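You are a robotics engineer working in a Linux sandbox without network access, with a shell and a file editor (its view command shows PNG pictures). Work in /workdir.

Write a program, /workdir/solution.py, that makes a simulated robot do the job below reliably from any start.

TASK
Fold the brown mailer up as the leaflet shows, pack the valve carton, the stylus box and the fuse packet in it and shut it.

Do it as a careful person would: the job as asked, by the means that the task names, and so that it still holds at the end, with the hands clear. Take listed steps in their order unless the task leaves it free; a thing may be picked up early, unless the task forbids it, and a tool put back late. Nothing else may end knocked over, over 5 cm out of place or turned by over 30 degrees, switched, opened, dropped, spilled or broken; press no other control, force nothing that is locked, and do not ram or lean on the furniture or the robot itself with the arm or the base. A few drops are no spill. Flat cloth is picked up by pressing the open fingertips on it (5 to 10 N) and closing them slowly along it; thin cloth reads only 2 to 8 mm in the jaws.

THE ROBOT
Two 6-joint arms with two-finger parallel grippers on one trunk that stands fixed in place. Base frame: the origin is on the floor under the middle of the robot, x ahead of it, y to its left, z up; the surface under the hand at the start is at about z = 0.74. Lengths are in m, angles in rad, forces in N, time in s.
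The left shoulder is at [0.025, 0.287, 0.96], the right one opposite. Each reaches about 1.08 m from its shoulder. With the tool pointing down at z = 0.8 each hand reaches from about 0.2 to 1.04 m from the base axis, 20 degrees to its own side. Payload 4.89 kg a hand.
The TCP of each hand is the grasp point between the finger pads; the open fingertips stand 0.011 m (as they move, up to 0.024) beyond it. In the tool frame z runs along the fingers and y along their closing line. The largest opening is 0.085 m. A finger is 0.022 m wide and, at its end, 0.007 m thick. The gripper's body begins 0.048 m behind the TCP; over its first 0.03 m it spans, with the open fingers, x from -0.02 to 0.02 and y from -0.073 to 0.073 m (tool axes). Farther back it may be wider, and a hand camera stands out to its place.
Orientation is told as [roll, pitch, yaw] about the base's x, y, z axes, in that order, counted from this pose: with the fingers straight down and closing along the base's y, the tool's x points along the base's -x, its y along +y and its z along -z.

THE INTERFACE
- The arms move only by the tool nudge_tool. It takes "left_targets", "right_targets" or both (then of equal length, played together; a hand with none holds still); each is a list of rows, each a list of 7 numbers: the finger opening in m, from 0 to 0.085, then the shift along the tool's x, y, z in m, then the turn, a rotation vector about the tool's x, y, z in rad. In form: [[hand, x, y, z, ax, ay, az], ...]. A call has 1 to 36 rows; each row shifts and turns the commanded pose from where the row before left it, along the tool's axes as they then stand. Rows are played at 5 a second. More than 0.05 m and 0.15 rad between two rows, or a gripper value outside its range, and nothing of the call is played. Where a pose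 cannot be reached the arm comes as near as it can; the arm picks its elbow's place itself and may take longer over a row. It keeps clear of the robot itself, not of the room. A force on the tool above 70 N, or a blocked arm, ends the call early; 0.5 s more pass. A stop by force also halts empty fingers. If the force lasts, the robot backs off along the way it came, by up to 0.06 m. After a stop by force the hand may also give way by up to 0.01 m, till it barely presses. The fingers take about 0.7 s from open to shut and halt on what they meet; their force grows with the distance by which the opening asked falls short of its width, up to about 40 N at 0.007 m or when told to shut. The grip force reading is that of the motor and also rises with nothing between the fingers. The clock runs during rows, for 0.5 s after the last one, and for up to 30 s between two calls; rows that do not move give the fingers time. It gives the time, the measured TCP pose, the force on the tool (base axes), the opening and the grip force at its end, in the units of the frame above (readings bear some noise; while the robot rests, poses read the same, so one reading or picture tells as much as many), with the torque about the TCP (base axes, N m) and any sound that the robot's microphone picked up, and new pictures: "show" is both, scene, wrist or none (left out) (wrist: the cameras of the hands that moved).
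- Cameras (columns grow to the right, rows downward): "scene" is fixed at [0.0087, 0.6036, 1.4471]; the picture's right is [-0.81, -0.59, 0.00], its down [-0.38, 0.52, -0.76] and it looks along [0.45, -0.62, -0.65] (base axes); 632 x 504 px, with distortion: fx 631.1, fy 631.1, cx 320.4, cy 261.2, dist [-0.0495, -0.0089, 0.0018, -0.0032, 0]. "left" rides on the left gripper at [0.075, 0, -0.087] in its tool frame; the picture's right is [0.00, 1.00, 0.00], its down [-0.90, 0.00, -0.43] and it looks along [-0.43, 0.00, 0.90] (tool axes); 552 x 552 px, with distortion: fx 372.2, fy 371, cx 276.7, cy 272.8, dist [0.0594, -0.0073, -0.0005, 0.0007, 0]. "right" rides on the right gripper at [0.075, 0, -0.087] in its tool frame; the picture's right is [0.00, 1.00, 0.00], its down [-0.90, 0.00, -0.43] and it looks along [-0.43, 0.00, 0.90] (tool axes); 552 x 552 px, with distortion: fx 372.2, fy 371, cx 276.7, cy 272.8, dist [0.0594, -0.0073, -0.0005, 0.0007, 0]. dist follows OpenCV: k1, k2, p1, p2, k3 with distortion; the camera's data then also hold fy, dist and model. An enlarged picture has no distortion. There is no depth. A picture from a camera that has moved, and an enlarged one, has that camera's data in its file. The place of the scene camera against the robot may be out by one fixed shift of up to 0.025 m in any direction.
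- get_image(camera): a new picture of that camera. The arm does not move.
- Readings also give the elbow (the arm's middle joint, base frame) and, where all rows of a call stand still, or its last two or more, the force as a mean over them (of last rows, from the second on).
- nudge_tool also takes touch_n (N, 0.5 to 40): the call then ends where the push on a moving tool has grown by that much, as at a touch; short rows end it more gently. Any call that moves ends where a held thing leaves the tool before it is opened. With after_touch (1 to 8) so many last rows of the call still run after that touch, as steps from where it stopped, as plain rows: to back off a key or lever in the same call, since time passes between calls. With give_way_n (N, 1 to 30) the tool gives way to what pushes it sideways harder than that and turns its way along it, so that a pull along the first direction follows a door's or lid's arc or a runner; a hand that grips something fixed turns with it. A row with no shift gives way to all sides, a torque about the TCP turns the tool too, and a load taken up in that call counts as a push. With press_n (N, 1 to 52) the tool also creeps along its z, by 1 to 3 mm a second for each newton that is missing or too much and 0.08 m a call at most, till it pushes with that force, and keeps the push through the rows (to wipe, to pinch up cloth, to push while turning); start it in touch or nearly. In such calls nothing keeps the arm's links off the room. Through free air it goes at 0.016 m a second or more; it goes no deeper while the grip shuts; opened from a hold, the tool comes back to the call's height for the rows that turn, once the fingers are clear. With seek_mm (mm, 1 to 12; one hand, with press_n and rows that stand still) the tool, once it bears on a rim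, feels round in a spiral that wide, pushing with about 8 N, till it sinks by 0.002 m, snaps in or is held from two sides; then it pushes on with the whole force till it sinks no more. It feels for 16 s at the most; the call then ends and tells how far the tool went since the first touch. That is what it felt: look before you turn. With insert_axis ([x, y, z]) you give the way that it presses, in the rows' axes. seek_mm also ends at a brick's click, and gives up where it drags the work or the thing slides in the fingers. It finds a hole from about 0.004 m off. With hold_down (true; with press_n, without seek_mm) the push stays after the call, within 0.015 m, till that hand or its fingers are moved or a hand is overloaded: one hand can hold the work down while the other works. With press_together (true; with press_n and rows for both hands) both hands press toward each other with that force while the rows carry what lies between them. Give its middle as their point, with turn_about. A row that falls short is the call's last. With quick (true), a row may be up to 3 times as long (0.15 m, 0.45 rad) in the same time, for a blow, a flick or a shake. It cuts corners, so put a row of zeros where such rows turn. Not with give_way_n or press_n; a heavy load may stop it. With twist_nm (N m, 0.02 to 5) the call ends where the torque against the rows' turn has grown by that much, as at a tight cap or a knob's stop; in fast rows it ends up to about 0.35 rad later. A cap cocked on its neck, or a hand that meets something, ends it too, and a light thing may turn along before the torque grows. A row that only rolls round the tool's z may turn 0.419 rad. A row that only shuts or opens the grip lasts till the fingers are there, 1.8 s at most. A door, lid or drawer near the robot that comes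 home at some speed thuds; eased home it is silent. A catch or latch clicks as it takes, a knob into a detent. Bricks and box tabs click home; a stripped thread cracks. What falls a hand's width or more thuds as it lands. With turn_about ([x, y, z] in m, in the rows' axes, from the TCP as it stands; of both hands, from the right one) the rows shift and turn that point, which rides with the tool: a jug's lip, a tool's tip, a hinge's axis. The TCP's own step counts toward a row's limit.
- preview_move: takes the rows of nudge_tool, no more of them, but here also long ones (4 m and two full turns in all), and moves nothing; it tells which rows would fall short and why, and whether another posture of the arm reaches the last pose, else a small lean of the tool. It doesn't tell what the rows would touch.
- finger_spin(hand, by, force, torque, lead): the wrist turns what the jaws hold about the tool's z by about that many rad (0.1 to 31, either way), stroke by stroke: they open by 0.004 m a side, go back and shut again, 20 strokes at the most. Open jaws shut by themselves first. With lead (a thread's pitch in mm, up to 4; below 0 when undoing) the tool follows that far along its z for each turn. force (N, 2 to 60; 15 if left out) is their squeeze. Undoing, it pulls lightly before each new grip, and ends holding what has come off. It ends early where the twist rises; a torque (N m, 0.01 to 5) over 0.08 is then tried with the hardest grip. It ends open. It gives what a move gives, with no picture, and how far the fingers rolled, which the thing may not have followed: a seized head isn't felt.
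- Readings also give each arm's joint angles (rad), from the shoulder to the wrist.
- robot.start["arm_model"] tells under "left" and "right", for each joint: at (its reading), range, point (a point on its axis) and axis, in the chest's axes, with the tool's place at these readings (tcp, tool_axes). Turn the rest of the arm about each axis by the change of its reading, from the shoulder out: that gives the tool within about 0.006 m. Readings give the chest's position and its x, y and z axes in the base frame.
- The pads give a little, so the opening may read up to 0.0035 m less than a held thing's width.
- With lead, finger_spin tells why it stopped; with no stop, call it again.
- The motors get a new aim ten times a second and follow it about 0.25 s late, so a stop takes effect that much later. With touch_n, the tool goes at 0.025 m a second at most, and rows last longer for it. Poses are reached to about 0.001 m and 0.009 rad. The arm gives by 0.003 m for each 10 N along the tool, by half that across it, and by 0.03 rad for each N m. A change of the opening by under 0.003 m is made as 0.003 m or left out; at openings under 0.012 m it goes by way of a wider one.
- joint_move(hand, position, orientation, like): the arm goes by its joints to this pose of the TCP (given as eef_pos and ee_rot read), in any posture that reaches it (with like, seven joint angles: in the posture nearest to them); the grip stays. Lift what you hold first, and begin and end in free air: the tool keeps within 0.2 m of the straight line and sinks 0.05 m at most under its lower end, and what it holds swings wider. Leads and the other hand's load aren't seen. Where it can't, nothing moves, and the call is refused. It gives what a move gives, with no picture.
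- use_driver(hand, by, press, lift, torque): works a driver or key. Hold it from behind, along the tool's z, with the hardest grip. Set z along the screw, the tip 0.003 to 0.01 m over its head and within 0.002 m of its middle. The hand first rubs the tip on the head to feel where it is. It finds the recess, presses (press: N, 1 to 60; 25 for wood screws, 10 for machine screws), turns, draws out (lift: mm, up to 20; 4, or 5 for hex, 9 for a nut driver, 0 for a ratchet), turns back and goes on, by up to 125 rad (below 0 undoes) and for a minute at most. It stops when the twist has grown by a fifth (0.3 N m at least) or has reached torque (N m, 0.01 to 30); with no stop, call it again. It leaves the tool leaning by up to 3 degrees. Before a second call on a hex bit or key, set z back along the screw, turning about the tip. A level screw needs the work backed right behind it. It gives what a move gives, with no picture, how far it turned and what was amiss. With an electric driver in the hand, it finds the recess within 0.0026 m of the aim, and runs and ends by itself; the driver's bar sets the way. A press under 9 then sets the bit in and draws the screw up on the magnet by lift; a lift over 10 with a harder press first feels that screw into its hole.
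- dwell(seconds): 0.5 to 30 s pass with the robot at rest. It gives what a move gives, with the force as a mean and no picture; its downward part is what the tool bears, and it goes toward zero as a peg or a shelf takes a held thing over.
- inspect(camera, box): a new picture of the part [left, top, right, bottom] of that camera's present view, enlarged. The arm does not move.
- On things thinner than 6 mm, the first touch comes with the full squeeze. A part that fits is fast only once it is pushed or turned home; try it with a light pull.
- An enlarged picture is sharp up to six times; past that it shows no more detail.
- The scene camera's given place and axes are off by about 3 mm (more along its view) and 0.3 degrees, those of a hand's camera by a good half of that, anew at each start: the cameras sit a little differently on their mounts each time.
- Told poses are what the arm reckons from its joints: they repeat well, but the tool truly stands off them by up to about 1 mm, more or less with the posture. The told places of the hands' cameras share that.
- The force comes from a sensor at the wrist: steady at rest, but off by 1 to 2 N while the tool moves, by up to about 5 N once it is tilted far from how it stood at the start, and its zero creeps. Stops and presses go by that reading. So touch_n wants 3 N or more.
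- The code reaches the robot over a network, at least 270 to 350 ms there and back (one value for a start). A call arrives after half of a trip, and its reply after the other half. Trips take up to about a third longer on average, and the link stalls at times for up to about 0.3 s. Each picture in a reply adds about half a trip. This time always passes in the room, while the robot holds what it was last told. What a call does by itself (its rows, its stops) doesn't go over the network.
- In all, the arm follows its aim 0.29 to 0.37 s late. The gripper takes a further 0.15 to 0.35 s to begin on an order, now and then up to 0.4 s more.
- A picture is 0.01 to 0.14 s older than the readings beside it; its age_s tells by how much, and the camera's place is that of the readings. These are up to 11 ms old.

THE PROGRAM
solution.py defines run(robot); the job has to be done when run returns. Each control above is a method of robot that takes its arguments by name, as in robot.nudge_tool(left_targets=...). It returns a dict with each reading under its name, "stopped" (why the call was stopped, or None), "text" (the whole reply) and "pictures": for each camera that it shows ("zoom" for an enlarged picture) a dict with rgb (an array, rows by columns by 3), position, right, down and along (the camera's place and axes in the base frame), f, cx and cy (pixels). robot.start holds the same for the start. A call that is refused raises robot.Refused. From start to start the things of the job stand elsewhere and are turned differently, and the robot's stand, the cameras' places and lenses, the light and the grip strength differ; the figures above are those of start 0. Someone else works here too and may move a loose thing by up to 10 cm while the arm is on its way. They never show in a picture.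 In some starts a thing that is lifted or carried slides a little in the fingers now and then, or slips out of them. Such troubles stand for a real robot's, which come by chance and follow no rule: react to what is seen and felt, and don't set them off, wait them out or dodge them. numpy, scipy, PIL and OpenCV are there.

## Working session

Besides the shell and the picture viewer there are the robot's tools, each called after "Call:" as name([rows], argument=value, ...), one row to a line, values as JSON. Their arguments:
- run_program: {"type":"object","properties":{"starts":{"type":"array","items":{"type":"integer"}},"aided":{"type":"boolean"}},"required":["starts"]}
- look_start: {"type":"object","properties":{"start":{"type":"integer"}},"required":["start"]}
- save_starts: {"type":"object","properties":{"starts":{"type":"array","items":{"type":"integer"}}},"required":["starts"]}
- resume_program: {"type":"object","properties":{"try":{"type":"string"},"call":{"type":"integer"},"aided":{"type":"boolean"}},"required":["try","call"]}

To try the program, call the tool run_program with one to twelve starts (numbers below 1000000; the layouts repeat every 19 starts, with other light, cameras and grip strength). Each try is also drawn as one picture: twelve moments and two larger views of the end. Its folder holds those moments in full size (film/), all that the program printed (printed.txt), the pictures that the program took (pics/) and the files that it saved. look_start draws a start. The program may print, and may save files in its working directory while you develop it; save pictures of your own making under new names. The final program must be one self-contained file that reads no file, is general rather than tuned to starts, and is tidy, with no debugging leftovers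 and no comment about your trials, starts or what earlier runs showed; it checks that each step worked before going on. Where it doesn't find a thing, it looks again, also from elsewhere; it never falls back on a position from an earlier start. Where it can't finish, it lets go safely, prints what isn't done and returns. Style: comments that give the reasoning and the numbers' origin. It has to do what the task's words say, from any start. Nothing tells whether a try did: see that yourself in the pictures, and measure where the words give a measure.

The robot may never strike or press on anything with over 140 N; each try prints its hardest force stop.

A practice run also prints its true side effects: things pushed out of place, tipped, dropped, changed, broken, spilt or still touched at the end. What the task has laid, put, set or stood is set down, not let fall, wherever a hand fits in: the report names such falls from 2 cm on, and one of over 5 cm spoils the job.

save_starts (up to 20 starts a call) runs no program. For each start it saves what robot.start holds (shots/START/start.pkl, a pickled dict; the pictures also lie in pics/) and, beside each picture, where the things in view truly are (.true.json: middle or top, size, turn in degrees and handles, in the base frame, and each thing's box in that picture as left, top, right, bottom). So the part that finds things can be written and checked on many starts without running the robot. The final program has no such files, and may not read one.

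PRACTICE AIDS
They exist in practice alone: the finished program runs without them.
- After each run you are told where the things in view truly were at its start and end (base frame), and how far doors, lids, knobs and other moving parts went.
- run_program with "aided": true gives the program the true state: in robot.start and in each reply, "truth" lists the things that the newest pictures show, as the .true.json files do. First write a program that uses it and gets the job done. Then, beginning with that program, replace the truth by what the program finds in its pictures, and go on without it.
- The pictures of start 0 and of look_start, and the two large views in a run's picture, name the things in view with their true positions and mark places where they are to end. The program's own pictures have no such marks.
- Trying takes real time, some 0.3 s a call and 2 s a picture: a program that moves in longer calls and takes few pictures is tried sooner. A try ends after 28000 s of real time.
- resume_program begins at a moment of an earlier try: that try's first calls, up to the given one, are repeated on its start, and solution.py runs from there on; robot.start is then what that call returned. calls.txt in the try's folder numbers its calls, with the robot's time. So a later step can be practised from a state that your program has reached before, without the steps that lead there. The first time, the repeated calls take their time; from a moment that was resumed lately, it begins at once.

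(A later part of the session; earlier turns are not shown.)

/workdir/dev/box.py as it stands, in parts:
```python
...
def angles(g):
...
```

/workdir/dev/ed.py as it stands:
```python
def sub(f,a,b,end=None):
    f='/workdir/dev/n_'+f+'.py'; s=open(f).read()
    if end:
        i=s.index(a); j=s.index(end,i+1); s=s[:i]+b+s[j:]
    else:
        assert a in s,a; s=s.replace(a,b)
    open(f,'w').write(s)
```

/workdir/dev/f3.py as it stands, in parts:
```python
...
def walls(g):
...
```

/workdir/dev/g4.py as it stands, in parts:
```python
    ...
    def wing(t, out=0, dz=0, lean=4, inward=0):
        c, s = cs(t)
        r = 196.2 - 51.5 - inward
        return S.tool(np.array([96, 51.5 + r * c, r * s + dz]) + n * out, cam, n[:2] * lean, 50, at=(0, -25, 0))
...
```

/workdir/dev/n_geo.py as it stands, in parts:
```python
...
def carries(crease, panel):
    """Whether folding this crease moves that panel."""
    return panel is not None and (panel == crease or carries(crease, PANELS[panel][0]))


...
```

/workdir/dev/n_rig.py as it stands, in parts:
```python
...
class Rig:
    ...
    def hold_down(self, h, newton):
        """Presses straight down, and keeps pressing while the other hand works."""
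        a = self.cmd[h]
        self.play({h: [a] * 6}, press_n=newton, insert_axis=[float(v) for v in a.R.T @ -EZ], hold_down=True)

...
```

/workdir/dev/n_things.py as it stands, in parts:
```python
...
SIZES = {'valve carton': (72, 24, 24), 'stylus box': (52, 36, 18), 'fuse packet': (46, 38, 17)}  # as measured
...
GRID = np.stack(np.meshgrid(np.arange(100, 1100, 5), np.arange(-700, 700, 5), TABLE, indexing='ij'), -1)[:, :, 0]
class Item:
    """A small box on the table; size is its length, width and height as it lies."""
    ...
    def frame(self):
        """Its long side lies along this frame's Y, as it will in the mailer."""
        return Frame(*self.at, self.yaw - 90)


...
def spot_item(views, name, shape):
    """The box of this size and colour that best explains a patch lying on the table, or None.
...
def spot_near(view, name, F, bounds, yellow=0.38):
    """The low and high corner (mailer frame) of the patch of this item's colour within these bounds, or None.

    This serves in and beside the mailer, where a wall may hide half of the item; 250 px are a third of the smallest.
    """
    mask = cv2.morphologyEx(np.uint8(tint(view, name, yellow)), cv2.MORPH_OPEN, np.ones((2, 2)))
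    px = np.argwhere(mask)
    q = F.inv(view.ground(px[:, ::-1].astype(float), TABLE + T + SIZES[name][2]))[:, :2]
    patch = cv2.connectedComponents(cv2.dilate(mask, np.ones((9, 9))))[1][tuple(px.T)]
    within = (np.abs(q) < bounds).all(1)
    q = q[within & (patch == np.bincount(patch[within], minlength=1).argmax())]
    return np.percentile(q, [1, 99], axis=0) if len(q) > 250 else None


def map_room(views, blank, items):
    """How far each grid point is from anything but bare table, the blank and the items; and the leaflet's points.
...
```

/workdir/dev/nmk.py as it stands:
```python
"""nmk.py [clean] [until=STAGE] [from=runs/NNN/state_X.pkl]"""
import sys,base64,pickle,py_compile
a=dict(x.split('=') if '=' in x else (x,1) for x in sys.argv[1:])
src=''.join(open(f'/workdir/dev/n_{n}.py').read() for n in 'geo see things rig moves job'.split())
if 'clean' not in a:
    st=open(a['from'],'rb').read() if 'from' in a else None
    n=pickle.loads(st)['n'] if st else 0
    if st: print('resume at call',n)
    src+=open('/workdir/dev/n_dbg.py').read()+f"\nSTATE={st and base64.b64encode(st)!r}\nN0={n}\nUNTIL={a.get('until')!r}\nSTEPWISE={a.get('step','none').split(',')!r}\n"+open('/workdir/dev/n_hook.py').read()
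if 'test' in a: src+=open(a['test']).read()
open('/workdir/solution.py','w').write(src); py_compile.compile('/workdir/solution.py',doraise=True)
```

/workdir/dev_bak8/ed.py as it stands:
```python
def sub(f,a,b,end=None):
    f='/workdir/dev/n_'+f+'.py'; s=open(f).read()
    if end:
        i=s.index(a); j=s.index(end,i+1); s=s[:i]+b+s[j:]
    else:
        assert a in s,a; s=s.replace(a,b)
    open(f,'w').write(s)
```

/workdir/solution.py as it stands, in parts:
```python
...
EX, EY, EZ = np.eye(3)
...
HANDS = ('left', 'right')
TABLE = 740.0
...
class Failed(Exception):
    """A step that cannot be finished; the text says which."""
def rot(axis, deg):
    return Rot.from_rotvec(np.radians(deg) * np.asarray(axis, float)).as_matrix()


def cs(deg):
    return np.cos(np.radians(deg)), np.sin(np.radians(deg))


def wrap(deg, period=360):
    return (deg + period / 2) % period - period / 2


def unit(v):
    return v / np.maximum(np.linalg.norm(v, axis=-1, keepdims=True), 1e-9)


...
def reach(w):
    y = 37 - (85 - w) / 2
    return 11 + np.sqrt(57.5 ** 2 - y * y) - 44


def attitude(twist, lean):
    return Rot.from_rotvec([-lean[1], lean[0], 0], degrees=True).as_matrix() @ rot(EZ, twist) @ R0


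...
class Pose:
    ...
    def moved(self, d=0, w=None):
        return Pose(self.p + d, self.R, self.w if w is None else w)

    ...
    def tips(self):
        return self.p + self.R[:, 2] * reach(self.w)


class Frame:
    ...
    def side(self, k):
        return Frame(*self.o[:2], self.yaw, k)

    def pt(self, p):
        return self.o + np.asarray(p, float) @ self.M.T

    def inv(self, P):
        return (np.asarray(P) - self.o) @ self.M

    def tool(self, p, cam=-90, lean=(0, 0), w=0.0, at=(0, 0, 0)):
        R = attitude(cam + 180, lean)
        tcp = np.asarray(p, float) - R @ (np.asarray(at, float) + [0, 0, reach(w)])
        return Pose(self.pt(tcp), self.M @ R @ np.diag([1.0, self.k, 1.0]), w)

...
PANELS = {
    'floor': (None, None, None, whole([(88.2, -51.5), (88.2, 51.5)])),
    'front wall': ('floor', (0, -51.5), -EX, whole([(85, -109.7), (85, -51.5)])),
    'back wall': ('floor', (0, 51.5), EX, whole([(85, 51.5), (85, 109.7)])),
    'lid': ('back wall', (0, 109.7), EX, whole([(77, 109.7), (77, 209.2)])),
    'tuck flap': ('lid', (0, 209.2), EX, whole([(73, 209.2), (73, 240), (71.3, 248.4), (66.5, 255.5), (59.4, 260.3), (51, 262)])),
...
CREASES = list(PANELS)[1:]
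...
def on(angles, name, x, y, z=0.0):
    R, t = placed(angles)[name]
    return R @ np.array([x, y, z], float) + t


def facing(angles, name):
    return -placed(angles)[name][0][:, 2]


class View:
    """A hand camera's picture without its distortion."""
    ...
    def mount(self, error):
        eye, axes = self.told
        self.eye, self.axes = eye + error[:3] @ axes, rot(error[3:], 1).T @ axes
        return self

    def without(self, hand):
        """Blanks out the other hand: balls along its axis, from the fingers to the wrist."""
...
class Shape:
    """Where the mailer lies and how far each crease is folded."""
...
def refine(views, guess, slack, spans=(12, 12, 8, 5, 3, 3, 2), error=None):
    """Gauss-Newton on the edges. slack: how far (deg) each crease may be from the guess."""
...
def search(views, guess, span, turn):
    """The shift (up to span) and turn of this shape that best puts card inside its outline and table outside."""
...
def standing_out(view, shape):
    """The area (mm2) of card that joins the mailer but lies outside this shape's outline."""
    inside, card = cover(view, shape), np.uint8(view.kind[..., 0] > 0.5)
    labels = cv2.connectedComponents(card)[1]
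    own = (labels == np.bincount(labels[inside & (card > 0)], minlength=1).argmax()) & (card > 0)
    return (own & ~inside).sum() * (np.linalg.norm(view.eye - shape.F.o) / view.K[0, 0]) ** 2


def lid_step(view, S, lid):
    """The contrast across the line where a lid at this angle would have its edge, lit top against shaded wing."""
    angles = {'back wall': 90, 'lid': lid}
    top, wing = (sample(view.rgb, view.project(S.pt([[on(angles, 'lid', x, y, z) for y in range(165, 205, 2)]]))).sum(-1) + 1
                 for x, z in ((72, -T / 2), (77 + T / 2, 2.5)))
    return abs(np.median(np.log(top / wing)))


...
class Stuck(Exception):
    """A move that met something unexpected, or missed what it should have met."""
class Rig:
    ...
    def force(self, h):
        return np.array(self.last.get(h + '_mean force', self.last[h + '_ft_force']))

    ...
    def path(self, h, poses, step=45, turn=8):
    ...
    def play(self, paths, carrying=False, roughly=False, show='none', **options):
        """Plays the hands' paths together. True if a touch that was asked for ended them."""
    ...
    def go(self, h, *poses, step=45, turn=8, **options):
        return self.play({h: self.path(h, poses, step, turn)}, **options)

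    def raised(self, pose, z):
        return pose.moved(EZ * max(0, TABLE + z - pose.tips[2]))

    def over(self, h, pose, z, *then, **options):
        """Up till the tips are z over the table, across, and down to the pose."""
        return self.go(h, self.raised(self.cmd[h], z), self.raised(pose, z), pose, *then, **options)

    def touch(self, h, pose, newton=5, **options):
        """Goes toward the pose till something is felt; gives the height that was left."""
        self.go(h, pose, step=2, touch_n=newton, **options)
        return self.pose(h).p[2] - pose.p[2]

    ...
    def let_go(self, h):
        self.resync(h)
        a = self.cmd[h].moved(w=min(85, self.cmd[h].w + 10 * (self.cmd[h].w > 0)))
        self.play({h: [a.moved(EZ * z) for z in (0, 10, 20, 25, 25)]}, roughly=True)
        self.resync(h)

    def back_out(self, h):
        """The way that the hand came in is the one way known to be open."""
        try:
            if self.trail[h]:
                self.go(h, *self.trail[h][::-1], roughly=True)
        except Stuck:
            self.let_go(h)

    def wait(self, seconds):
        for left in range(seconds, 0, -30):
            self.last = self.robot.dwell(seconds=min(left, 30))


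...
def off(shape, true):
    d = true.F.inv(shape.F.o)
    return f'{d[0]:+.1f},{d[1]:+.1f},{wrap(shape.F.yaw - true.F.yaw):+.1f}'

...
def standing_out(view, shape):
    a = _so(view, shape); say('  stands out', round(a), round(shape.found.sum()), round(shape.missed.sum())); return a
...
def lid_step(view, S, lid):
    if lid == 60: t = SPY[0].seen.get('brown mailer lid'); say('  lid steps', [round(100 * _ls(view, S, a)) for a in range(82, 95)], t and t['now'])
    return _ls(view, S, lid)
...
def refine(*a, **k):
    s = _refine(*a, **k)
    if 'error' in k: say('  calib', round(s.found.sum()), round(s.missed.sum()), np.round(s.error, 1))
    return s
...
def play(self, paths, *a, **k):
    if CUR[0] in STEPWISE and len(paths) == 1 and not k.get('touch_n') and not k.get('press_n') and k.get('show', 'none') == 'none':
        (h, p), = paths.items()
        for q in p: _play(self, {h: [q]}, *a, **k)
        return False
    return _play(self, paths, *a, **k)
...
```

```bash
cd /workdir; sed -i 's/where a wall may hide half of the item; 250 px are a third of the smallest\./where a wall may hide much of it; 250 px are a sixth of its top./' dev/n_things.py
cat > dev/n_moves.py <<'E'

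# ---------------------------------------------------------------- the moves
#
# Each move is laid out on the model: a point of a panel is carried round its crease, and the fingertips follow it.
# S is the mailer's frame, mirrored so that the working hand is the near one; so a move that names the right side
# serves the left as well. seen is the shape that the last look showed.
#
# The leans and camera bearings are those that keep the hand's body off the table, the standing panels and the other
# hand. Besides its camera and knuckles, the hand has a connector box on its back (58 from its axis, 82 to 120
# behind the TCP) that must pass the upright lid; that is why most moves lean toward the robot.

# The shut fingertips' corners (22 by twice 7), and the shoulders where the fingers thicken, 6 further up.
TIP = np.array([(x, y, 0.0) for x in (-11, 11) for y in (-7, 7)] + [(x, y, -6.0) for x in (-8, 8) for y in (-12, 12)])
FINGER = np.array([(0, 0, 0), (0, 7, 0), (0, 12, -6)], float)  # one finger's profile: pad, back and shoulder
STIFFNESS = 2.2  # N/mm by which the arm resists a sideways push on its fingertips


def against(S, P, n, cam, lean):
    """Shut fingertips bearing on the plane through P with outward normal n."""
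    R = attitude(cam + 180, lean)
    corners = TIP[:4 if abs(R[:, 0] @ n) > 0.95 else 8] @ R.T
    return S.tool(P - (corners @ n).min() * n, cam, lean)


def land(g, h, at, over, clear=27):
    """Feels down from the clear height to where at(0) would touch; gives how much higher the surface was met.

    The move aims 5 too deep, and the arm has given by 0.3 when it stops. A surface that is further off than the
    table's height is in doubt is not the one that was meant.
    """
    g.over(h, at(clear), over, at(clear))
    dz = g.touch(h, at(-5)) - 5.3
    if not -4.5 < dz < 5:
        raise Stuck(f'met a surface {dz:.0f} mm off its height')
    return dz


def preload(g, h, at, newton):
    """Pushes the fingertips on an edge, at(mm) being the pose that far into it; gives the depth for this force.

    The edge's place is known to 3 mm, and the force that is felt makes up for that.
    """
    free, depth = g.force(h), newton / STIFFNESS
    g.go(h, at(-5), *[at(depth - 1)] * 3, step=4)
    felt = (free - g.force(h)) @ unit(at(1).p - at(0).p)
    depth += np.clip((newton - felt) / STIFFNESS - 1, -3, 3)
    g.go(h, *[at(depth)] * 2)
    return depth


def holding(S, place, z):
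    """The far hand's pose, z over the place where it holds the mailer down. It leans away from the near hand."""
    if place == 'flat floor':  # on two fingertips, which keep the blank from turning
        return S.tool([10, 0, T + z], 180, (-25, 0), 50, at=(11, 0, 0))
    if place == 'side panel':  # clear of the walls as they are bent over the floor
        return S.tool([-172, 0, T + z], 180, (-15, 0), 50, at=(11, 0, 0))
    if place == 'front of floor':  # close to the front crease, so that the wall rises and not the floor
        return S.tool([-30, -22, T + z], 180, (-37, 0), at=(11, 0, 0))
    if place == 'floor':  # askew between the raised walls, where the knuckles have most room
        return against(S, np.array([-20, 1, T + z]), EZ, -132, (-10, -6))
    return S.tool([-89.5, -18, 60.5 + z], 180, (-15, 0), 36, at=(-3.5, 0, 0))  # 'rim': on the rolled side wall


def drag(g, frames, corners):
    """Slides the blank through the frames; each hand stands in one of the corners between an ear and a side panel.

    The ear ends at x = 131.3 and the side panel at y = 53.5, so the middle of the fingertips stands at (138.3, 64.5)
    plus some play. They glide 0.5 over the table: much higher, and they would ride up on the card.
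    """
    midway = frames[0].yaw + wrap(frames[-1].yaw - frames[0].yaw) / 2
    cam = -90 if abs(wrap(midway + 90)) < 90 else 90  # cameras toward the robot, where the wrists can turn most

    def at(h, F, z, play=3):
        corner = F.pt([*np.multiply(corners[h], (138.3 + play, 64.5 + play)), 0])
        return Frame(*corner[:2], F.yaw + cam + 90).tool([0, 0, z])
    dz = {h: land(g, h, lambda z: at(h, frames[0], z, 9), 110) + 0.5 for h in HANDS}
    g.play({h: [at(h, frames[0], dz[h], 9)] + [at(h, F, dz[h]) for F in frames + frames[-1:]]
            + [at(h, frames[-1], z, 9) for z in (1, 10, 40, 80)] for h in HANDS})


def lift_lid(g, S, seen):
    """Lifts lid and back wall off the table to 70 degrees, which leaves some 27: room for a finger under the wing.

    Flat card cannot be pinched up, but a fingertip that is pushed on its cut edge takes it along by friction. That
    needs 5 N, and at 8 N the blank would slip under the other hand; 7 mm of give in finger and card lie between.
    The finger takes the tuck flap's side, 18 beyond the lid's corner.
    """
    h = S.near

    def at(t, out, dz=0):
        edge = on({'back wall': t, 'lid': min(10, t * 0.7)}, 'lid', 73, 227, -T / 2)  # the lid's crease bends too
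        lean = (np.interp(t, [0, 12, 50], [3.5, 12, 25]), 0)
        return S.tool(edge + EX * out + EZ * dz, -90, lean, 50, at=(0, -25, 0))
    # An edge that is already off the table is taken where it is; the lid's lever is 0.66 of the back wall's.
    t0 = max(0, (seen['back wall'] + 0.66 * seen['lid']) / 1.46)
    t0, dz = (0, land(g, h, lambda z: at(0, 7, z), 120)) if t0 < 1.5 else (t0, 0)
    if t0:
        g.over(h, at(t0, 25), 150)
    g.go(h, at(t0, 6, dz), *[at(t0, -7, dz)] * 2, step=4)
    g.go(h, *[at(t, -7 - min(t, 40) * 0.08, dz) for t in (2, 5, 9, 14, 20, 27, 34, 41, 48, 55, 62, 70) if t > t0])
    g.go(h, at(60, -9), at(50, -8), at(42, -6), at(36, -2), at(32, 10), at(32, 80), step=20)


def swing_lid(g, S, seen):
    """A finger under the lid's wing swings the back wall over to 139 degrees, which leaves some 67.

    The card's edge rides on the finger 20 behind its tip. On this long lever the lid's own crease stays straight.
    """
    h = S.near

    def at(t, lid=8, out=0):
        lean = np.interp(t, [40, 80, 120], [25, 5, 0])
        point = on({'back wall': t, 'lid': lid}, 'lid', 96, 200, -T / 2)
        slope = np.array([0, *cs(max(t + lid, 90 - lean))])
        return S.tool(point - 20 * slope + EY * out, 0, (0, lean), 50, at=(0, -25, 0))
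    t0 = seen['back wall'] + 0.6 * seen['lid'] - 4
    g.over(h, at(t0, 0, 20).moved(S.M @ [70, 0, 20]), 200, at(t0, 0, 20), at(t0, 0))
    g.go(h, *map(at, np.arange(t0, 139, 7)[1:]), at(139), at(139))
    g.go(h, *map(at, np.arange(132, 55, -8)), at(58).moved(S.M @ [70, 0, 0]))


def bend_back(g, S, seen, peak, dwell):
    """Pushes the back wall over to the peak angle, 12 below its top crease, and holds it there.

    The hand comes in from the side and leans far out, to pass beside the lid and its wing.
    """
    h, aside = S.near, S.M @ [110, 0, 20]

    def at(t, out=0):
        a = {'back wall': t}
        lean = (np.interp(t, [120, 160], [48, 35]), np.interp(t, [50, 80, 110], [38, 18, 0]))
        return against(S, on(a, 'back wall', 58, 98, -T / 2 - out), facing(a, 'back wall'), -90, lean)
    t0 = min(seen['back wall'] - 6, 72)
    g.over(h, at(t0, 10).moved(aside), 170)
    g.go(h, at(t0, 10), step=25)
    g.go(h, *map(at, np.arange(t0, peak, 7)), at(peak), at(peak))
    g.wait(dwell)
    g.go(h, *map(at, np.arange(peak, t0, -6)), at(t0, 5), at(t0, 5).moved(aside))


def prise_front(g, S, seen):
    """Lifts the front wall by friction on its cut edge to 55 degrees, which leaves over 20.

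    The crease resists with about 4 N at the edge. With a friction of 0.57 that takes a push of 7 N; 16 is safe.
    """
    h = S.near

    def at(t, depth, dz, out=0):
        edge = on({'front wall': t}, 'front wall', -22, -109.7 + depth, -T / 2)
        return against(S, edge + [0, -out, dz], -EY, -90, (5, -2))
    g.go(h, S.tool([110, -120, 150]))  # round the other hand's camera
    t0 = seen['front wall'] * (seen['front wall'] > 3)
    dz = land(g, h, lambda z: at(0, -7, z), 80)
    depth = preload(g, h, lambda mm: at(t0, mm, dz), 16)
    g.go(h, *[at(t, depth, dz) for t in np.linspace(t0, 55, 12)[1:]])
    g.go(h, at(55, 0, dz + 10, 10), at(55, 0, dz + 5, 40), step=10)
    g.go(h, S.tool([110, -120, 110]))


def bend_front(g, S, seen, peak, dwell, x):
    """Pushes the front wall over to the peak angle, at x along it, and holds it there.

    While the wall is flatter than the fingers, its edge rides on their side; then the tips push 12 below the edge.
    """
    h = S.near

    def at(t, out=0):
        a, lean = {'front wall': t}, (15, -np.interp(t, [30, 80, 120], [15, 8, 5]))
        if t < 90 + lean[1]:
            R = attitude(90, lean)
            P, n = on(a, 'front wall', x, -109.7, -T / 2) + R[:, 2] * np.interp(t, [15, 30], [8, 14]), R[:, 0]
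        else:
            P, n = on(a, 'front wall', x, -97.7, -T / 2), facing(a, 'front wall')
        return against(S, P - EY * out, n, -90, lean)
    t0 = np.clip(seen['front wall'] - 4, 20, 70)
    g.go(h, S.tool([110, -120, 150]))
    g.over(h, at(t0, 20), 90, at(t0))
    g.go(h, *map(at, np.arange(t0, peak, 6)), at(peak), at(peak))
    g.wait(dwell)
    g.go(h, *map(at, np.arange(peak, 70, -7)), at(70, 20), at(70, 20).moved(EZ * 50), S.tool([110, -120, 110]))


def fold_ear(g, S, end, seen, dwell):
    """Pushes an ear in to 164 degrees, 34 from its crease, which leaves it about square.

    The sweep starts at -42, as the table bends an ear outward by up to 38 while its wall is bent over.
    """
    h, name, ky = S.near, f'right {end} ear', 1 if end == 'back' else -1
    # The hand's camera bearing and its leans toward +X and +Y, at these angles of the ear.
    stations = [-30, 10, 35, 60, 95, 160]
    hand = {'back': ([0, -30, -60, -90, -105, -105], [32, 32, 30, 25, 18, 15], [15, 5, -5, -12, -18, -25]),
            'front': ([-75, -90, -90, -90, -90, -80], [22, 20, 18, 16, 16, 20], [-6, -8, -5, -3, -3, 4])}[end]

    def at(t):
        a = {end + ' wall': seen[end + ' wall'] - 2, name: t}
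        cam, *lean = (np.interp(t, stations, values) for values in hand)
        return against(S, on(a, name, 119, ky * 66.5, -T / 2), facing(a, name), cam, lean)
    g.over(h, at(-42).moved(S.M @ [70, 0, 10]), 170, at(-42).moved(S.M @ [20, 0, 3]), at(-42))
    g.go(h, *map(at, np.linspace(-42, 164, 21)[1:]), at(164))
    g.wait(dwell)
    g.go(h, *map(at, np.linspace(164, 75, 9)[1:]), at(75).moved(S.M @ [70, 0, 0]))


def lift_side(g, S):
    """Raises a side panel to 80 degrees, which leaves some 35.

    Pushed hard on its end, the panel would buckle at its two middle creases. So a light push on the edge (x = 209)
    first lifts it by 33, along the arc that the sagging panel follows; that leaves a gap of a few mm under it.
    The fingertips slip in there and carry the panel round the floor's crease (x = 88.2), 10 behind their ends.
    """
    h = S.near

    def at(x, z, lean=0, up=0):
        return S.tool([x, 0, z], 0, (lean, 0), at=(-11, 0, -up))

    def edge(z, out=0):
        return at(209 - z * z / 155 + out, z + dz)

    def arc(t, radius, lean):
        c, s = cs(t)
        return at(88.2 + radius * c, radius * s + dz, lean, 10)
    dz = land(g, h, lambda z: at(219, z), 100)
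    g.go(h, at(218, dz), *[at(209, dz)] * 2, step=4)
    g.go(h, *map(edge, (4, 9, 15, 22, 28, 33, 33)))
    g.go(h, *[edge(*p) for p in ((27, 0), (21, 0.5), (15, 1), (11, 2), (8, 4), (6, 8))], at(220, 3), at(220, dz))
    g.go(h, *[arc(*p) for p in ((4.8, 122, 0), (4.8, 120.5, 0), (8, 120, 3), (12, 120, 12), (16, 119.5, 22),
                                (21, 119, 32), (28, 118, 40), (35, 116, 45), (42, 114, 45), (50, 112, 45),
                                (60, 112, 45), (70, 112, 45), (80, 112, 45), (80, 112, 45))])
    g.go(h, *[arc(t, 112, 45) for t in (70, 60, 50, 40, 30)], arc(28, 145, 32), step=20)


def roll_side(g, S):
    """Rolls the side panel over the ears.

    One finger stands the panel up against the ears, goes over the top with it and draws the inner wall down and
    back. Toward the end, the other finger backs the outer wall from outside.
    """
    h = S.near

    def at(outer, top, inner, s, lean, outside=None):
        """The three creases' angles, the finger's distance from the last, the lean, and the other finger's x."""
        a = {'right outer wall': outer, 'right wall top': top, 'right inner wall': inner}
        profile = FINGER @ attitude(90, (lean, 0)).T
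        P = on(a, 'right inner wall', 153.2 + s, 0, -T / 2)
        P -= profile[np.argmin(profile @ facing(a, 'right inner wall'))]
        w = 60 if outside is None else (outside - P[0]) / cs(lean)[0]
        return S.tool(P, -90, (lean, -8), w, at=(0, w / 2, 0))
    g.over(h, at(30, 0, 0, 46, 20).moved(S.M @ [50, 0, 0]), 150, at(35, 0, 0, 46, 20))
    g.go(h, *[at(*p) for p in ((50, 3, 3, 46, 20), (70, 5, 5, 46, 15), (90, 7, 6, 48, 10), (92, 15, 12, 50, 10),
                               (92, 35, 13, 50, 10))], step=8)
    # The fingers lag behind the arm, so from here on each station is a call of its own.
    for p in ((92, 60, 13, 50, 10), (91, 80, 13, 46, 10), (90, 96, 14, 42, 10), (90, 98, 30, 42, 8, 91),
              (90, 98, 45, 42, 5, 91), (90, 95, 62, 42, 3, 91), (90, 86, 82, 42, 0, 90.5), (90, 82, 94, 42, 0, 90),
              (90, 86, 96, 42, 0, 89.5)):
        g.go(h, at(*p), at(*p), step=8)


def pinch_side(g, S, afresh):
    """Pinches the rolled side low down and draws it down, which brings its tabs to their slots.

    Outer wall, ear and inner wall are 8.1 thick, so an opening of 7 squeezes them; their middle is at x = 85.
    """
    h = S.near

    def at(z, w):
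        return S.tool([85, 0, z], -90, (0, -8), w)
    if afresh:
        g.go(h, *[at(110, 60)] * 4)
        g.go(h, at(19, 60), *[at(19, 30)] * 3, *[at(19, 7)] * 5, step=12)
    for z in (17, 14):
        g.go(h, *[at(z, 7)] * 3, step=8)
    g.go(h, *[at(14, 30)] * 3, at(120, 30))


def seat(g, S, newton):
    """Presses on the rolled side's top to drive its tabs home; gives the height at which it bears that force."""
    def at(z):
        return S.tool([85, -5, z], -90, (0, -6))
    g.over(S.near, at(72), 110, at(72))
    height = 54 + g.touch(S.near, at(54), newton)
    g.go(S.near, at(70), at(110))
    return height


def rake(g, S, distance):
    """Draws the item at S's origin that far off the room's wall, with the hand leaning away from the wall."""
    def at(x, z):
        return against(S, np.array([x, 0, z]), EZ, 0, (-35, 0))
    g.go(S.near, g.cmd[S.near].moved(w=0))
    g.over(S.near, at(55, 35), 110, at(55, 35))
    if g.touch(S.near, at(55, 4), 6) < 3:
        g.go(S.near, at(25 - distance, 4), at(35 - distance, 4), step=10)


def push_item(g, h, F, span, way):
    """Pushes a packed item toward a side wall till its far face is at |x| = 61; the lid's wings come down at 73."""
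    def at(x, z):
        return F.tool([x, np.clip(span[:, 1].mean(), -5, 8), T + z], -90, (0, -9))
    near, far = np.sort(way * span[:, 0])
    start, end = way * np.clip(near - 22, -45, 45), way * (54 - (far - near))
    g.go(h, g.cmd[h].moved(w=0))
    g.over(h, at(start, 32), 110, at(start, 32))
    if g.touch(h, at(start, 5), 6) < 3:
        g.touch(h, at(end, 5), 8)
        g.go(h, at(end - 8 * way, 5))


def shove(g, h, F, shift):
    """Slides the open mailer along its X, from inside: the fingers' shoulder meets the side wall at |x| = 67."""
    def at(x):
        return F.tool([np.sign(shift) * x, 4, 45], -90, (0, -9))
    g.go(h, g.cmd[h].moved(w=0))
    g.over(h, at(45), 110, at(45))
    g.go(h, at(67 + abs(shift)), at(52 + abs(shift)), step=8)


def fold_flap(g, S, seen):
    """Folds the tuck flap to 105 degrees, which leaves some 55.

    A push would only bend the upright lid over, so the level hand takes the flap by its faces and turns it.
    """
    h = S.near

    def at(t, w, out=0):
        a = {'back wall': seen['back wall'], 'lid': seen['lid'], 'tuck flap': t}
        return S.tool(on(a, 'tuck flap', 47 + out, 245.2), 90 + sum(a.values()), (90, 0)).moved(w=w)
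    t0 = seen['tuck flap']
    g.over(h, at(t0, 60, 60), 180)
    g.go(h, *[at(t0, 60)] * 2, step=20)
    g.go(h, *[at(t0, 0)] * 6)
    g.go(h, *[at(t, 0) for t in np.r_[np.arange(t0, 105, 6), 105, 105]])
    g.go(h, *[at(t, 0) for t in np.linspace(105, 60, 7)])
    g.go(h, *[at(60, 30)] * 4, at(60, 30, 60))


def fold_wing(g, S, dwell):
    """Pushes a wing of the lid in to 165 degrees, 36 from its crease, which leaves it just past square."""
    h = S.near
    # At these angles of the wing: how back wall and lid yield to the push, then the hand's bearing and leans.
    stations = [0, 30, 90, 130, 170]
    table = ([87, 90, 88, 84, 81], [0, 8, 0, -3, -6],
             [180, 180, 165, 145, 130], [55, 55, 55, 50, 42], [5, 0, -18, -38, -50])

    def at(t):
        back, lid, cam, *lean = (np.interp(t, stations, values) for values in table)
        a = {'back wall': back, 'lid': lid, 'right lid wing': t}
        return against(S, on(a, 'right lid wing', 113, 157.7, -T / 2), facing(a, 'right lid wing'), cam, lean)
    g.over(h, at(-30).moved(S.M @ [50, 0, 20]), 170, at(-30).moved(S.M @ [25, 0, 5]), at(-30))
    g.go(h, *map(at, np.linspace(-30, 165, 25)[1:]), at(165))
    g.wait(dwell)
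    g.go(h, *map(at, np.linspace(165, 75, 10)[1:]), at(75).moved(S.M @ [45, 0, 10]))


def tuck_flap(g, S, seen):
    """Draws the lid down with the tuck flap held in, till the flap's edge is inside the front wall.

    The open hand straddles the flap's crease: one finger bends the flap while the other rests on the lid. To pass
    the front wall's edge, the flap must be folded by over 105 degrees when the lid is at 60.
    """
    h, w = S.near, 50

    def at(lid, flap, s, out=0):
        """The lid's and the flap's angle, and the finger's distance from the crease between them."""
        a = {'back wall': 90, 'lid': lid, 'tuck flap': flap}
        off_lid = s * cs(flap)[1] + T / 2 * (1 - cs(flap)[0])
        lean = (6, min(15, 90 - lid - np.degrees(np.arcsin(off_lid / w))))
        profile = FINGER @ attitude(180, lean).T
        P = on(a, 'tuck flap', 22, 209.2 + s, -T / 2 - out) - profile[np.argmin(profile @ facing(a, 'tuck flap'))]
        return S.tool(P, 0, lean, w, at=(0, w / 2, 0))
    lid, flap = seen['lid'] + seen['back wall'] - 90, min(seen['tuck flap'], 70)
    bent = np.clip(lid + 2, 33, 50)
    g.over(h, at(lid, flap - 5, 44, 12), 250)
    g.go(h, *[at(lid + (bent - lid) * u, *p) for u, *p in ((0, flap, 44), (0.2, 76, 43), (0.5, 88, 38),
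                                                           (0.8, 101, 33), (1, 113, 30))], step=6)
    g.go(h, *[at(*p) for p in ((bent, 114, 30), (45 + bent / 10, 114, 30), (55, 114, 30), (59, 113, 30),
                               (63, 111, 30), (67, 107, 29))], step=4)
    press_lid(g, S, 67)


def press_lid(g, S, start, dwell=15):
    """One finger presses the lid home, aiming 4 degrees past flush, and holds it there so that its crease sets."""
    h, w = S.near, 50

    def at(lid):
        y = np.interp(lid - start, [0, 6, 14], [160, 175, 184])  # this takes the other finger off the flap
        P = on({'back wall': 90, 'lid': lid}, 'lid', 22, y, -T / 2)
        return S.tool(P, 0, (6, np.interp(lid, [67, 80], [-12, 3])), w, at=(0, -w / 2, 0))
    g.go(h, *map(at, np.r_[np.arange(start, 92, 3), 92, 94, 94]), step=5)
    g.wait(dwell)
    g.go(h, at(85), at(85).moved(EZ * 60), step=8)

E
cat > dev/n_job.py <<'E'

# ---------------------------------------------------------------- the job

BASE = Frame(0, 0, -90)
SIDE = {1: 'right', -1: 'left'}
HUB = (0, 40)  # the point about which the flat blank sweeps the smallest circle, of 230 radius
WRIST = 190  # the wrist's housing stands 167 outside an upright hand, so the hand stays this far off the room's wall
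TRIES = 3


def sweep(name, low, high, step=12):
    """Guesses at one crease's angle, close enough together for refine to reach the true one."""
    return [{name: a} for a in range(low, high + 1, step)]


class Job:
    def __init__(self, robot):
        self.g = Rig(robot)
        self.error = {h: np.zeros(6) for h in HANDS}  # how each hand's camera sits on its mount
        self.shape = None  # the mailer as it was last seen
        self.views = []  # the pictures of that look
        self.slack = {}  # the creases that have been bent and are free to move
        self.items = {}
        self.holder = None  # the hand that holds the mailer down
        self.edge = self.wall = None  # x of the table's front edge, and y of its right end at the room's wall
        self.hub = None  # where the blank is folded

    # ---- looking

    def snap(self, poses):
        """Takes the hands to their poses, over the raised walls, and gives their pictures once they are still."""
        g, paths = self.g, {}
        for h, pose in poses.items():
            a = g.raised(g.cmd[h], min(130, pose.tips[2] - TABLE))
            paths[h] = g.path(h, [a, pose.moved(w=a.w)] + [pose] * (2 + 3 * (a.w < 80)))
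        g.play(paths, roughly=True, show='wrist')
        for h in poses:
            g.trail[h] = [g.cmd[h]]
        return [View(g.last['pictures'][h], h).mount(self.error[h]) for h in poses]

    def rest(self, h):
        """Takes the hand up and to its own side, out of the other's way and view."""
        g = self.g
        a = g.raised(g.cmd[h], 130)
        g.go(h, a, BASE.side(1 if h == 'right' else -1).tool([300, 440, 300], w=a.w), roughly=True)

    def fit(self, views, guesses):
        """The shape that best explains the views, from the last one with any of the guesses at its creases.

        If none is sound, the mailer is sought up to 130 away, as it may have been moved by 100; and then each
        bent crease is tried at other angles.
        """
        def best_of(starts, *rivals):
            return max([*rivals] + [refine(views, s, self.slack) for s in starts], key=lambda s: s.score)
        starts = [Shape(self.shape.F, {**self.shape.angles, **guess}) for guess in guesses or [{}]]
        best = best_of(starts)
        if not best.sound:
            F = best_of([search(views, s, 130, 30 if len(views) < 3 else 180) for s in starts[::3]]).F
            best = best_of([Shape(F, s.angles) for s in starts], best)
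        for name in sorted(self.slack, key=self.slack.get, reverse=True):
            if not best.sound:
                best = best_of([Shape(best.F, {**best.angles, name: best[name] + d}) for d in (-30, -15, 15, 30)], best)
        return best

    def look(self, k, guesses=(), expected=lambda shape: True):
        """The hand on side k sees how the mailer lies now; gives the mailer's frame for that hand.

        One picture is enough if it shows what was expected. Anything else, like a fold that has not taken or a
        mailer that has moved, is believed only from three sides.
        """
        S, self.views = Frame(*self.shape.F.o[:2], -90, k), []
        # Creases that were bent earlier creep by a degree or two; those that have just been worked on are open.
        self.slack = dict.fromkeys(self.slack, 2.5)
        self.slack.update({panel: 12 for guess in guesses for name in guess for panel in PANELS if carries(name, panel)})
        for point, lean, away in (((30, 10, 50), (22, 0), 320), ((40, 30, 50), (34, 8), 340), ((90, 0, 50), (12, 0), 420)):
            view, = self.snap({S.near: S.gaze(point, -90, lean, away)})
            self.views.append(view.without(self.g.pose(S.far)))
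            shape = self.fit(self.views, guesses)
            plausible = shape.sound and expected(shape) and np.linalg.norm(shape.F.o - self.shape.F.o) < 15
            if plausible or len(self.views) == 3 and shape.quality > 1.7:
                self.shape = shape
                return shape.F.side(k)
        raise Failed('the mailer cannot be made out')

    def survey(self, names):
        """Finds the blank and these items in high views of the table, with more views while something is missing."""
        g, views = self.g, []
        g.play({h: g.path(h, [g.raised(g.cmd[h], 380)]) for h in HANDS}, roughly=True)
        for batch in (((200, 700), (230, 400)), ((340, 560), (150, 540)), ((330, 800), (340, 420), (150, 340))):
            for aside, ahead in batch:
                views += self.snap({SIDE[k]: BASE.side(k).gaze([aside, ahead, 0], away=380) for k in SIDE})
            if not self.shape:
                # The search takes in all that both hands reach, at any turn.
                blank = refine(views, search(views, Shape(Frame(480, 0, 0), {}), 240, 180), {})
                self.shape = blank if blank.sound else None
            if self.shape:
                found = {name: spot_item(views, name, self.shape) for name in names}
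                if all(found.values()):
                    self.items.update(found)
                    return views
        raise Failed('not found: ' + (', '.join(n for n in names if not found[n]) if self.shape else 'the mailer'))

    def calibrate(self, k):
        """Finds how a hand's camera sits on its mount, which is in doubt by about 2 mm and 0.2 degrees.

        The flat blank is seen from far and near with the hand turned three ways; only the right mounting puts it
        in the same place in all the views.
        """
        h = SIDE[k]
        self.rest(SIDE[-k])
        for _ in range(2):
            S, views = Frame(*self.shape.F.pt([*HUB, 0])[:2], -90, k), []
            for gaze in (((0, 0, 0), 180, (0, 0), 300), ((110, 0, 0), 180, (0, 0), 110),
                         ((110, -40, 0), -90, (0, 0), 110), ((110, 0, 0), 0, (0, 0), 110),
                         ((0, 0, 0), 0, (10, 0), 300), ((30, -30, 50), -90, (22, 0), 320)):
                views += self.snap({h: S.gaze(*gaze)})
            shape = refine(views, self.fit(views[-1:], ()), {}, error=np.array([2, 2, 2, 0.2, 0.2, 0.2]))
            if shape.sound:
                self.shape, self.error[h] = shape, shape.error
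                return
            self.look(k)

    # ---- handling the items
    #
    # An item is gripped across its width with the fingertips 5 over its bottom; an opening of 8 less than its
    # width gives the full squeeze. It is carried only 30 over the table, so that a slip is a short fall.

    def locate(self, name):
        """The hand on the item's side looks at it from above, then from higher, then all over; gives that hand."""
        g = self.g
        for _ in range(TRIES):
            x, y = self.items[name].at
            k = 1 if y < self.shape.F.o[1] else -1
            h, S = SIDE[k], Frame(x, max(y, self.wall + WRIST), -90)
            self.rest(SIDE[-k])
            g.go(h, g.raised(g.cmd[h], 260))
            for away in (170, 330):
                item = spot_item(self.snap({h: S.gaze([0, 10, 0], away=away)}), name, self.shape)
                if item:
                    self.items[name] = item
                    return h
            self.survey([name])
        raise Failed(f'the {name} cannot be made out')

    def grips(self, h, item):
        """Whether the opening is the item's width, less the 1.5 by which the pads give."""
        return abs(self.g.width(h) - item.size[1] + 1.5) < 4.5

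    def grasp(self, h, name, lean, must_see):
        """One go at gripping the item, after a last look from close by, as it may have been moved meanwhile."""
        g, item = self.g, self.items[name]

        def at(z, w):
            return item.frame().tool([0, 0, z], -90, (0, lean), w)
        g.go(h, at(110, 85), *[at(item.size[2] + 30, 85)] * 3, show='wrist')
        close = spot_item([View(g.last['pictures'][h], h).mount(self.error[h])], name, self.shape)
        if close:
            self.items[name] = close
            if np.linalg.norm(close.at - item.at) > 12 or abs(wrap(close.yaw - item.yaw, 180)) > 15:
                return False
            item = close
        elif must_see:
            return False
        width = item.size[1]
        g.go(h, *[at(item.size[2] + 12, width + 26)] * 2)
        if g.touch(h, at(5, width + 26), 8) < 3:
            g.go(h, *[at(5, width - 8)] * 6)
            if self.grips(h, item):
                return True
        g.go(h, *[g.cmd[h].moved(w=width + 26)] * 4)
        return False

    def pick(self, name, lean):
        """Grips the item; gives the hand and the item as it lay."""
        for attempt in range(2 * TRIES):
            h, item = self.locate(name), self.items[name]
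            try:
                if item.at[1] < self.wall + WRIST - 10:
                    rake(self.g, Frame(*item.at, -90), self.wall + WRIST + 30 - item.at[1])
                    item.at[1] = self.wall + WRIST + 30
                # The hand's own shadow can spoil the close look, so every other go does without it.
                elif self.grasp(h, name, lean, attempt % 2 == 0):
                    return h, self.items[name]
            except Stuck:
                self.g.let_go(h)
        raise Failed(f'the {name} cannot be picked up')

    def carry(self, h, item, *poses):
        self.g.go(h, *poses, step=30, carrying=True)
        if not self.grips(h, item):
            raise Stuck('the grip is lost')

    def lower(self, h, item):
        """After a stop: an item that is still held is lowered till it bears on something."""
        g = self.g
        if self.grips(h, item):
            g.touch(h, g.cmd[h].moved(EZ * (TABLE + 3.5 - g.cmd[h].tips[2])), 8)

    def release(self, h, name, gap):
        """Opens by the gap and lifts off; this is where the item is looked for next."""
        g, size = self.g, self.items[name].size
        a = g.pose(h).moved(w=size[1] + gap)
        self.items[name] = Item(*a.tips[:2], 0, size)
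        g.go(h, *[a] * 5)
        g.go(h, a.moved(EZ * 30), step=10)

    def park(self, name, free):
        """Puts an item on the nearest free spot that is out of the folding's way and within easy reach.

        The leaning hands' cameras come down as far as 385 to the side; the open fingers need 65 of bare table.
        """
        g, (x, y) = self.g, np.moveaxis(GRID[..., :2], -1, 0)
        for _ in range(TRIES):
            h, item = self.pick(name, 0)
            ok = (free > 65) & (x > 390) & (x < 780) & (y >= self.wall + WRIST)
            ok &= (y - self.hub[1]) * (1 if h == 'left' else -1) > 385
            for other in self.items.values():
                ok &= (other is item) | (np.hypot(x - other.at[0], y - other.at[1]) > 100)
            goal = Item(*min(GRID[ok][:, :2], key=lambda p: np.linalg.norm(p - item.at), default=item.at), 0, item.size)

            def at(thing, z):
                return thing.frame().tool([0, 0, 5 + z], w=item.size[1] - 8)
            try:
                self.carry(h, item, at(item, 30), at(goal, 30), at(goal, 14))
                g.touch(h, at(goal, -1.5), 8, carrying=True)
            except Stuck:
                self.lower(h, item)
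            self.release(h, name, 20)
            if np.linalg.norm(self.items[name].at - goal.at) < 10:
                return
        raise Failed(f'the {name} cannot be put aside')

    def pack(self, name, x, push):
        """Sets the item on the mailer's floor at x, 4 behind the middle to leave the tuck flap its place."""
        g = self.g
        for attempt in range(TRIES + 1):
            mailer = self.shape.F
            h, item = self.pick(name, -9)
            out = 150 if h == 'right' else -150

            def at(x, y, z, F=mailer):
                return F.tool([x, y, 5 + z], -90, (0, -9), item.size[1] - 8)
            try:
                self.carry(h, item, at(0, 0, 30, item.frame()), at(1.5 * out, 4, 30), at(out, -4, 30))
                self.carry(h, item, at(out, -4, 72), at(x, 4, 72), at(x, 4, 72))  # the walls are 61 high
                left = g.touch(h, at(x, 4, T - 1.5), 8, carrying=True)
                # If it met something early, it is put down outside and gripped afresh.
                # At the last go it may stay on top of another item, as there is room for that under the lid.
                if left > (8 if attempt < TRIES else 28):
                    self.carry(h, item, at(x, 4, 72), at(1.7 * out, -4, 72), at(1.7 * out, -4, 25))
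                    g.touch(h, at(1.7 * out, -4, -1.5), 8, carrying=True)
            except Stuck:
                self.lower(h, item)
            self.release(h, name, 6)
            if self.stow(name, h, push):
                return
            self.make_room(name, h)
        raise Failed(f'the {name} is not packed')

    def stow(self, name, h, push):
        """Whether the item lies in the mailer. It is pushed toward a side wall (push: -1, 0 or 1) to make room.

        Only card and the items are in there, and the walls cast shade, so a paler yellow will do.
        """
        for attempt in range(TRIES):
            F = self.look(1 if h == 'right' else -1).side(1)
            view, = self.snap({h: F.gaze((0, 0, 15), -90, (0, 13), 300)})
            span = spot_near(view, name, F, (79, 50), 0.25)
            if span is None or not push or max(push * span[:, 0]) > 58 or attempt == TRIES - 1:
                return span is not None
            try:
                push_item(self.g, h, F, span, push)
            except Stuck:
                self.g.let_go(h)

    def make_room(self, name, h):
        """An item that has fallen beside the mailer leaves the hand no room: the mailer is slid 180 off it."""
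        F = self.shape.F
        span = spot_near(self.views[-1], name, F, (190, 130))
        if span is not None:
            x, y = span.mean(0)
            self.items[name] = Item(*F.pt([x, y, 0])[:2], 0, SIZES[name])
            self.shift(h, np.sign(x) * min(abs(x) - 180, -20))

    # ---- moving and holding the mailer

    def shift(self, h, x):
        F = self.shape.F
        self.rest('left' if h == 'right' else 'right')
        shove(self.g, h, F, x)
        self.shape.F = Frame(*F.pt([x, 0, 0])[:2], F.yaw)
        self.look(1 if h == 'right' else -1)

    def stroke(self, turn):
        """The part of this turn that one drag can do, and the corners that the hands take for it.

        The line between the hands has to stay within 66 degrees of across for the arms to pass each other. A pair
        of corners with one beyond the table's edge is taken only where no other pair will do. Of two that do as
        well, that one is taken whose long edges push the blank round.
        """
        F, strokes = self.shape.F, []
        for x, y in ((-1, 1), (1, -1), (1, 1), (-1, -1)):
            askew = wrap(F.yaw + np.degrees(np.arctan2(67 * y, 141 * x)) - 90)
            on_table = all(F.pt([k * 148 * x, k * 74 * y, 0])[0] > self.edge + 10 for k in SIDE)
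            if abs(askew) < (75 if on_table else 34):
                part = np.clip(turn, -66 - askew, 66 - askew) if abs(turn) > 30 else turn
                strokes.append((part, {'left': (x, y), 'right': (-x, -y)}))
        turn, corners = max(strokes, key=lambda s: abs(s[0]) - 0.1 * s[0] * np.prod(s[1]['left']))
        if self.shape['back wall'] > 20:  # the back corners have gone up with the wall
            corners = {'left': (-1, -1), 'right': (1, -1)}
        return turn, corners

    def slide(self, hub):
        """Slides the mailer till its hub is there and its lid points away from the robot, as the moves need it."""
        for _ in range(2 * TRIES):
            F = self.shape.F
            here, turn = F.pt([*HUB, 0])[:2], wrap(-90 - F.yaw)
            if abs(turn) < 4 and np.linalg.norm(here - hub) < 12:
                return
            turn, corners = self.stroke(turn)
            # The sideways leg is done where it is farthest from the leaflet, and the turn at the end.
            # The hands go 7 a row; a degree takes them 2.6.
            bend = (hub[0], here[1]) if hub[0] < here[0] else (here[0], hub[1])
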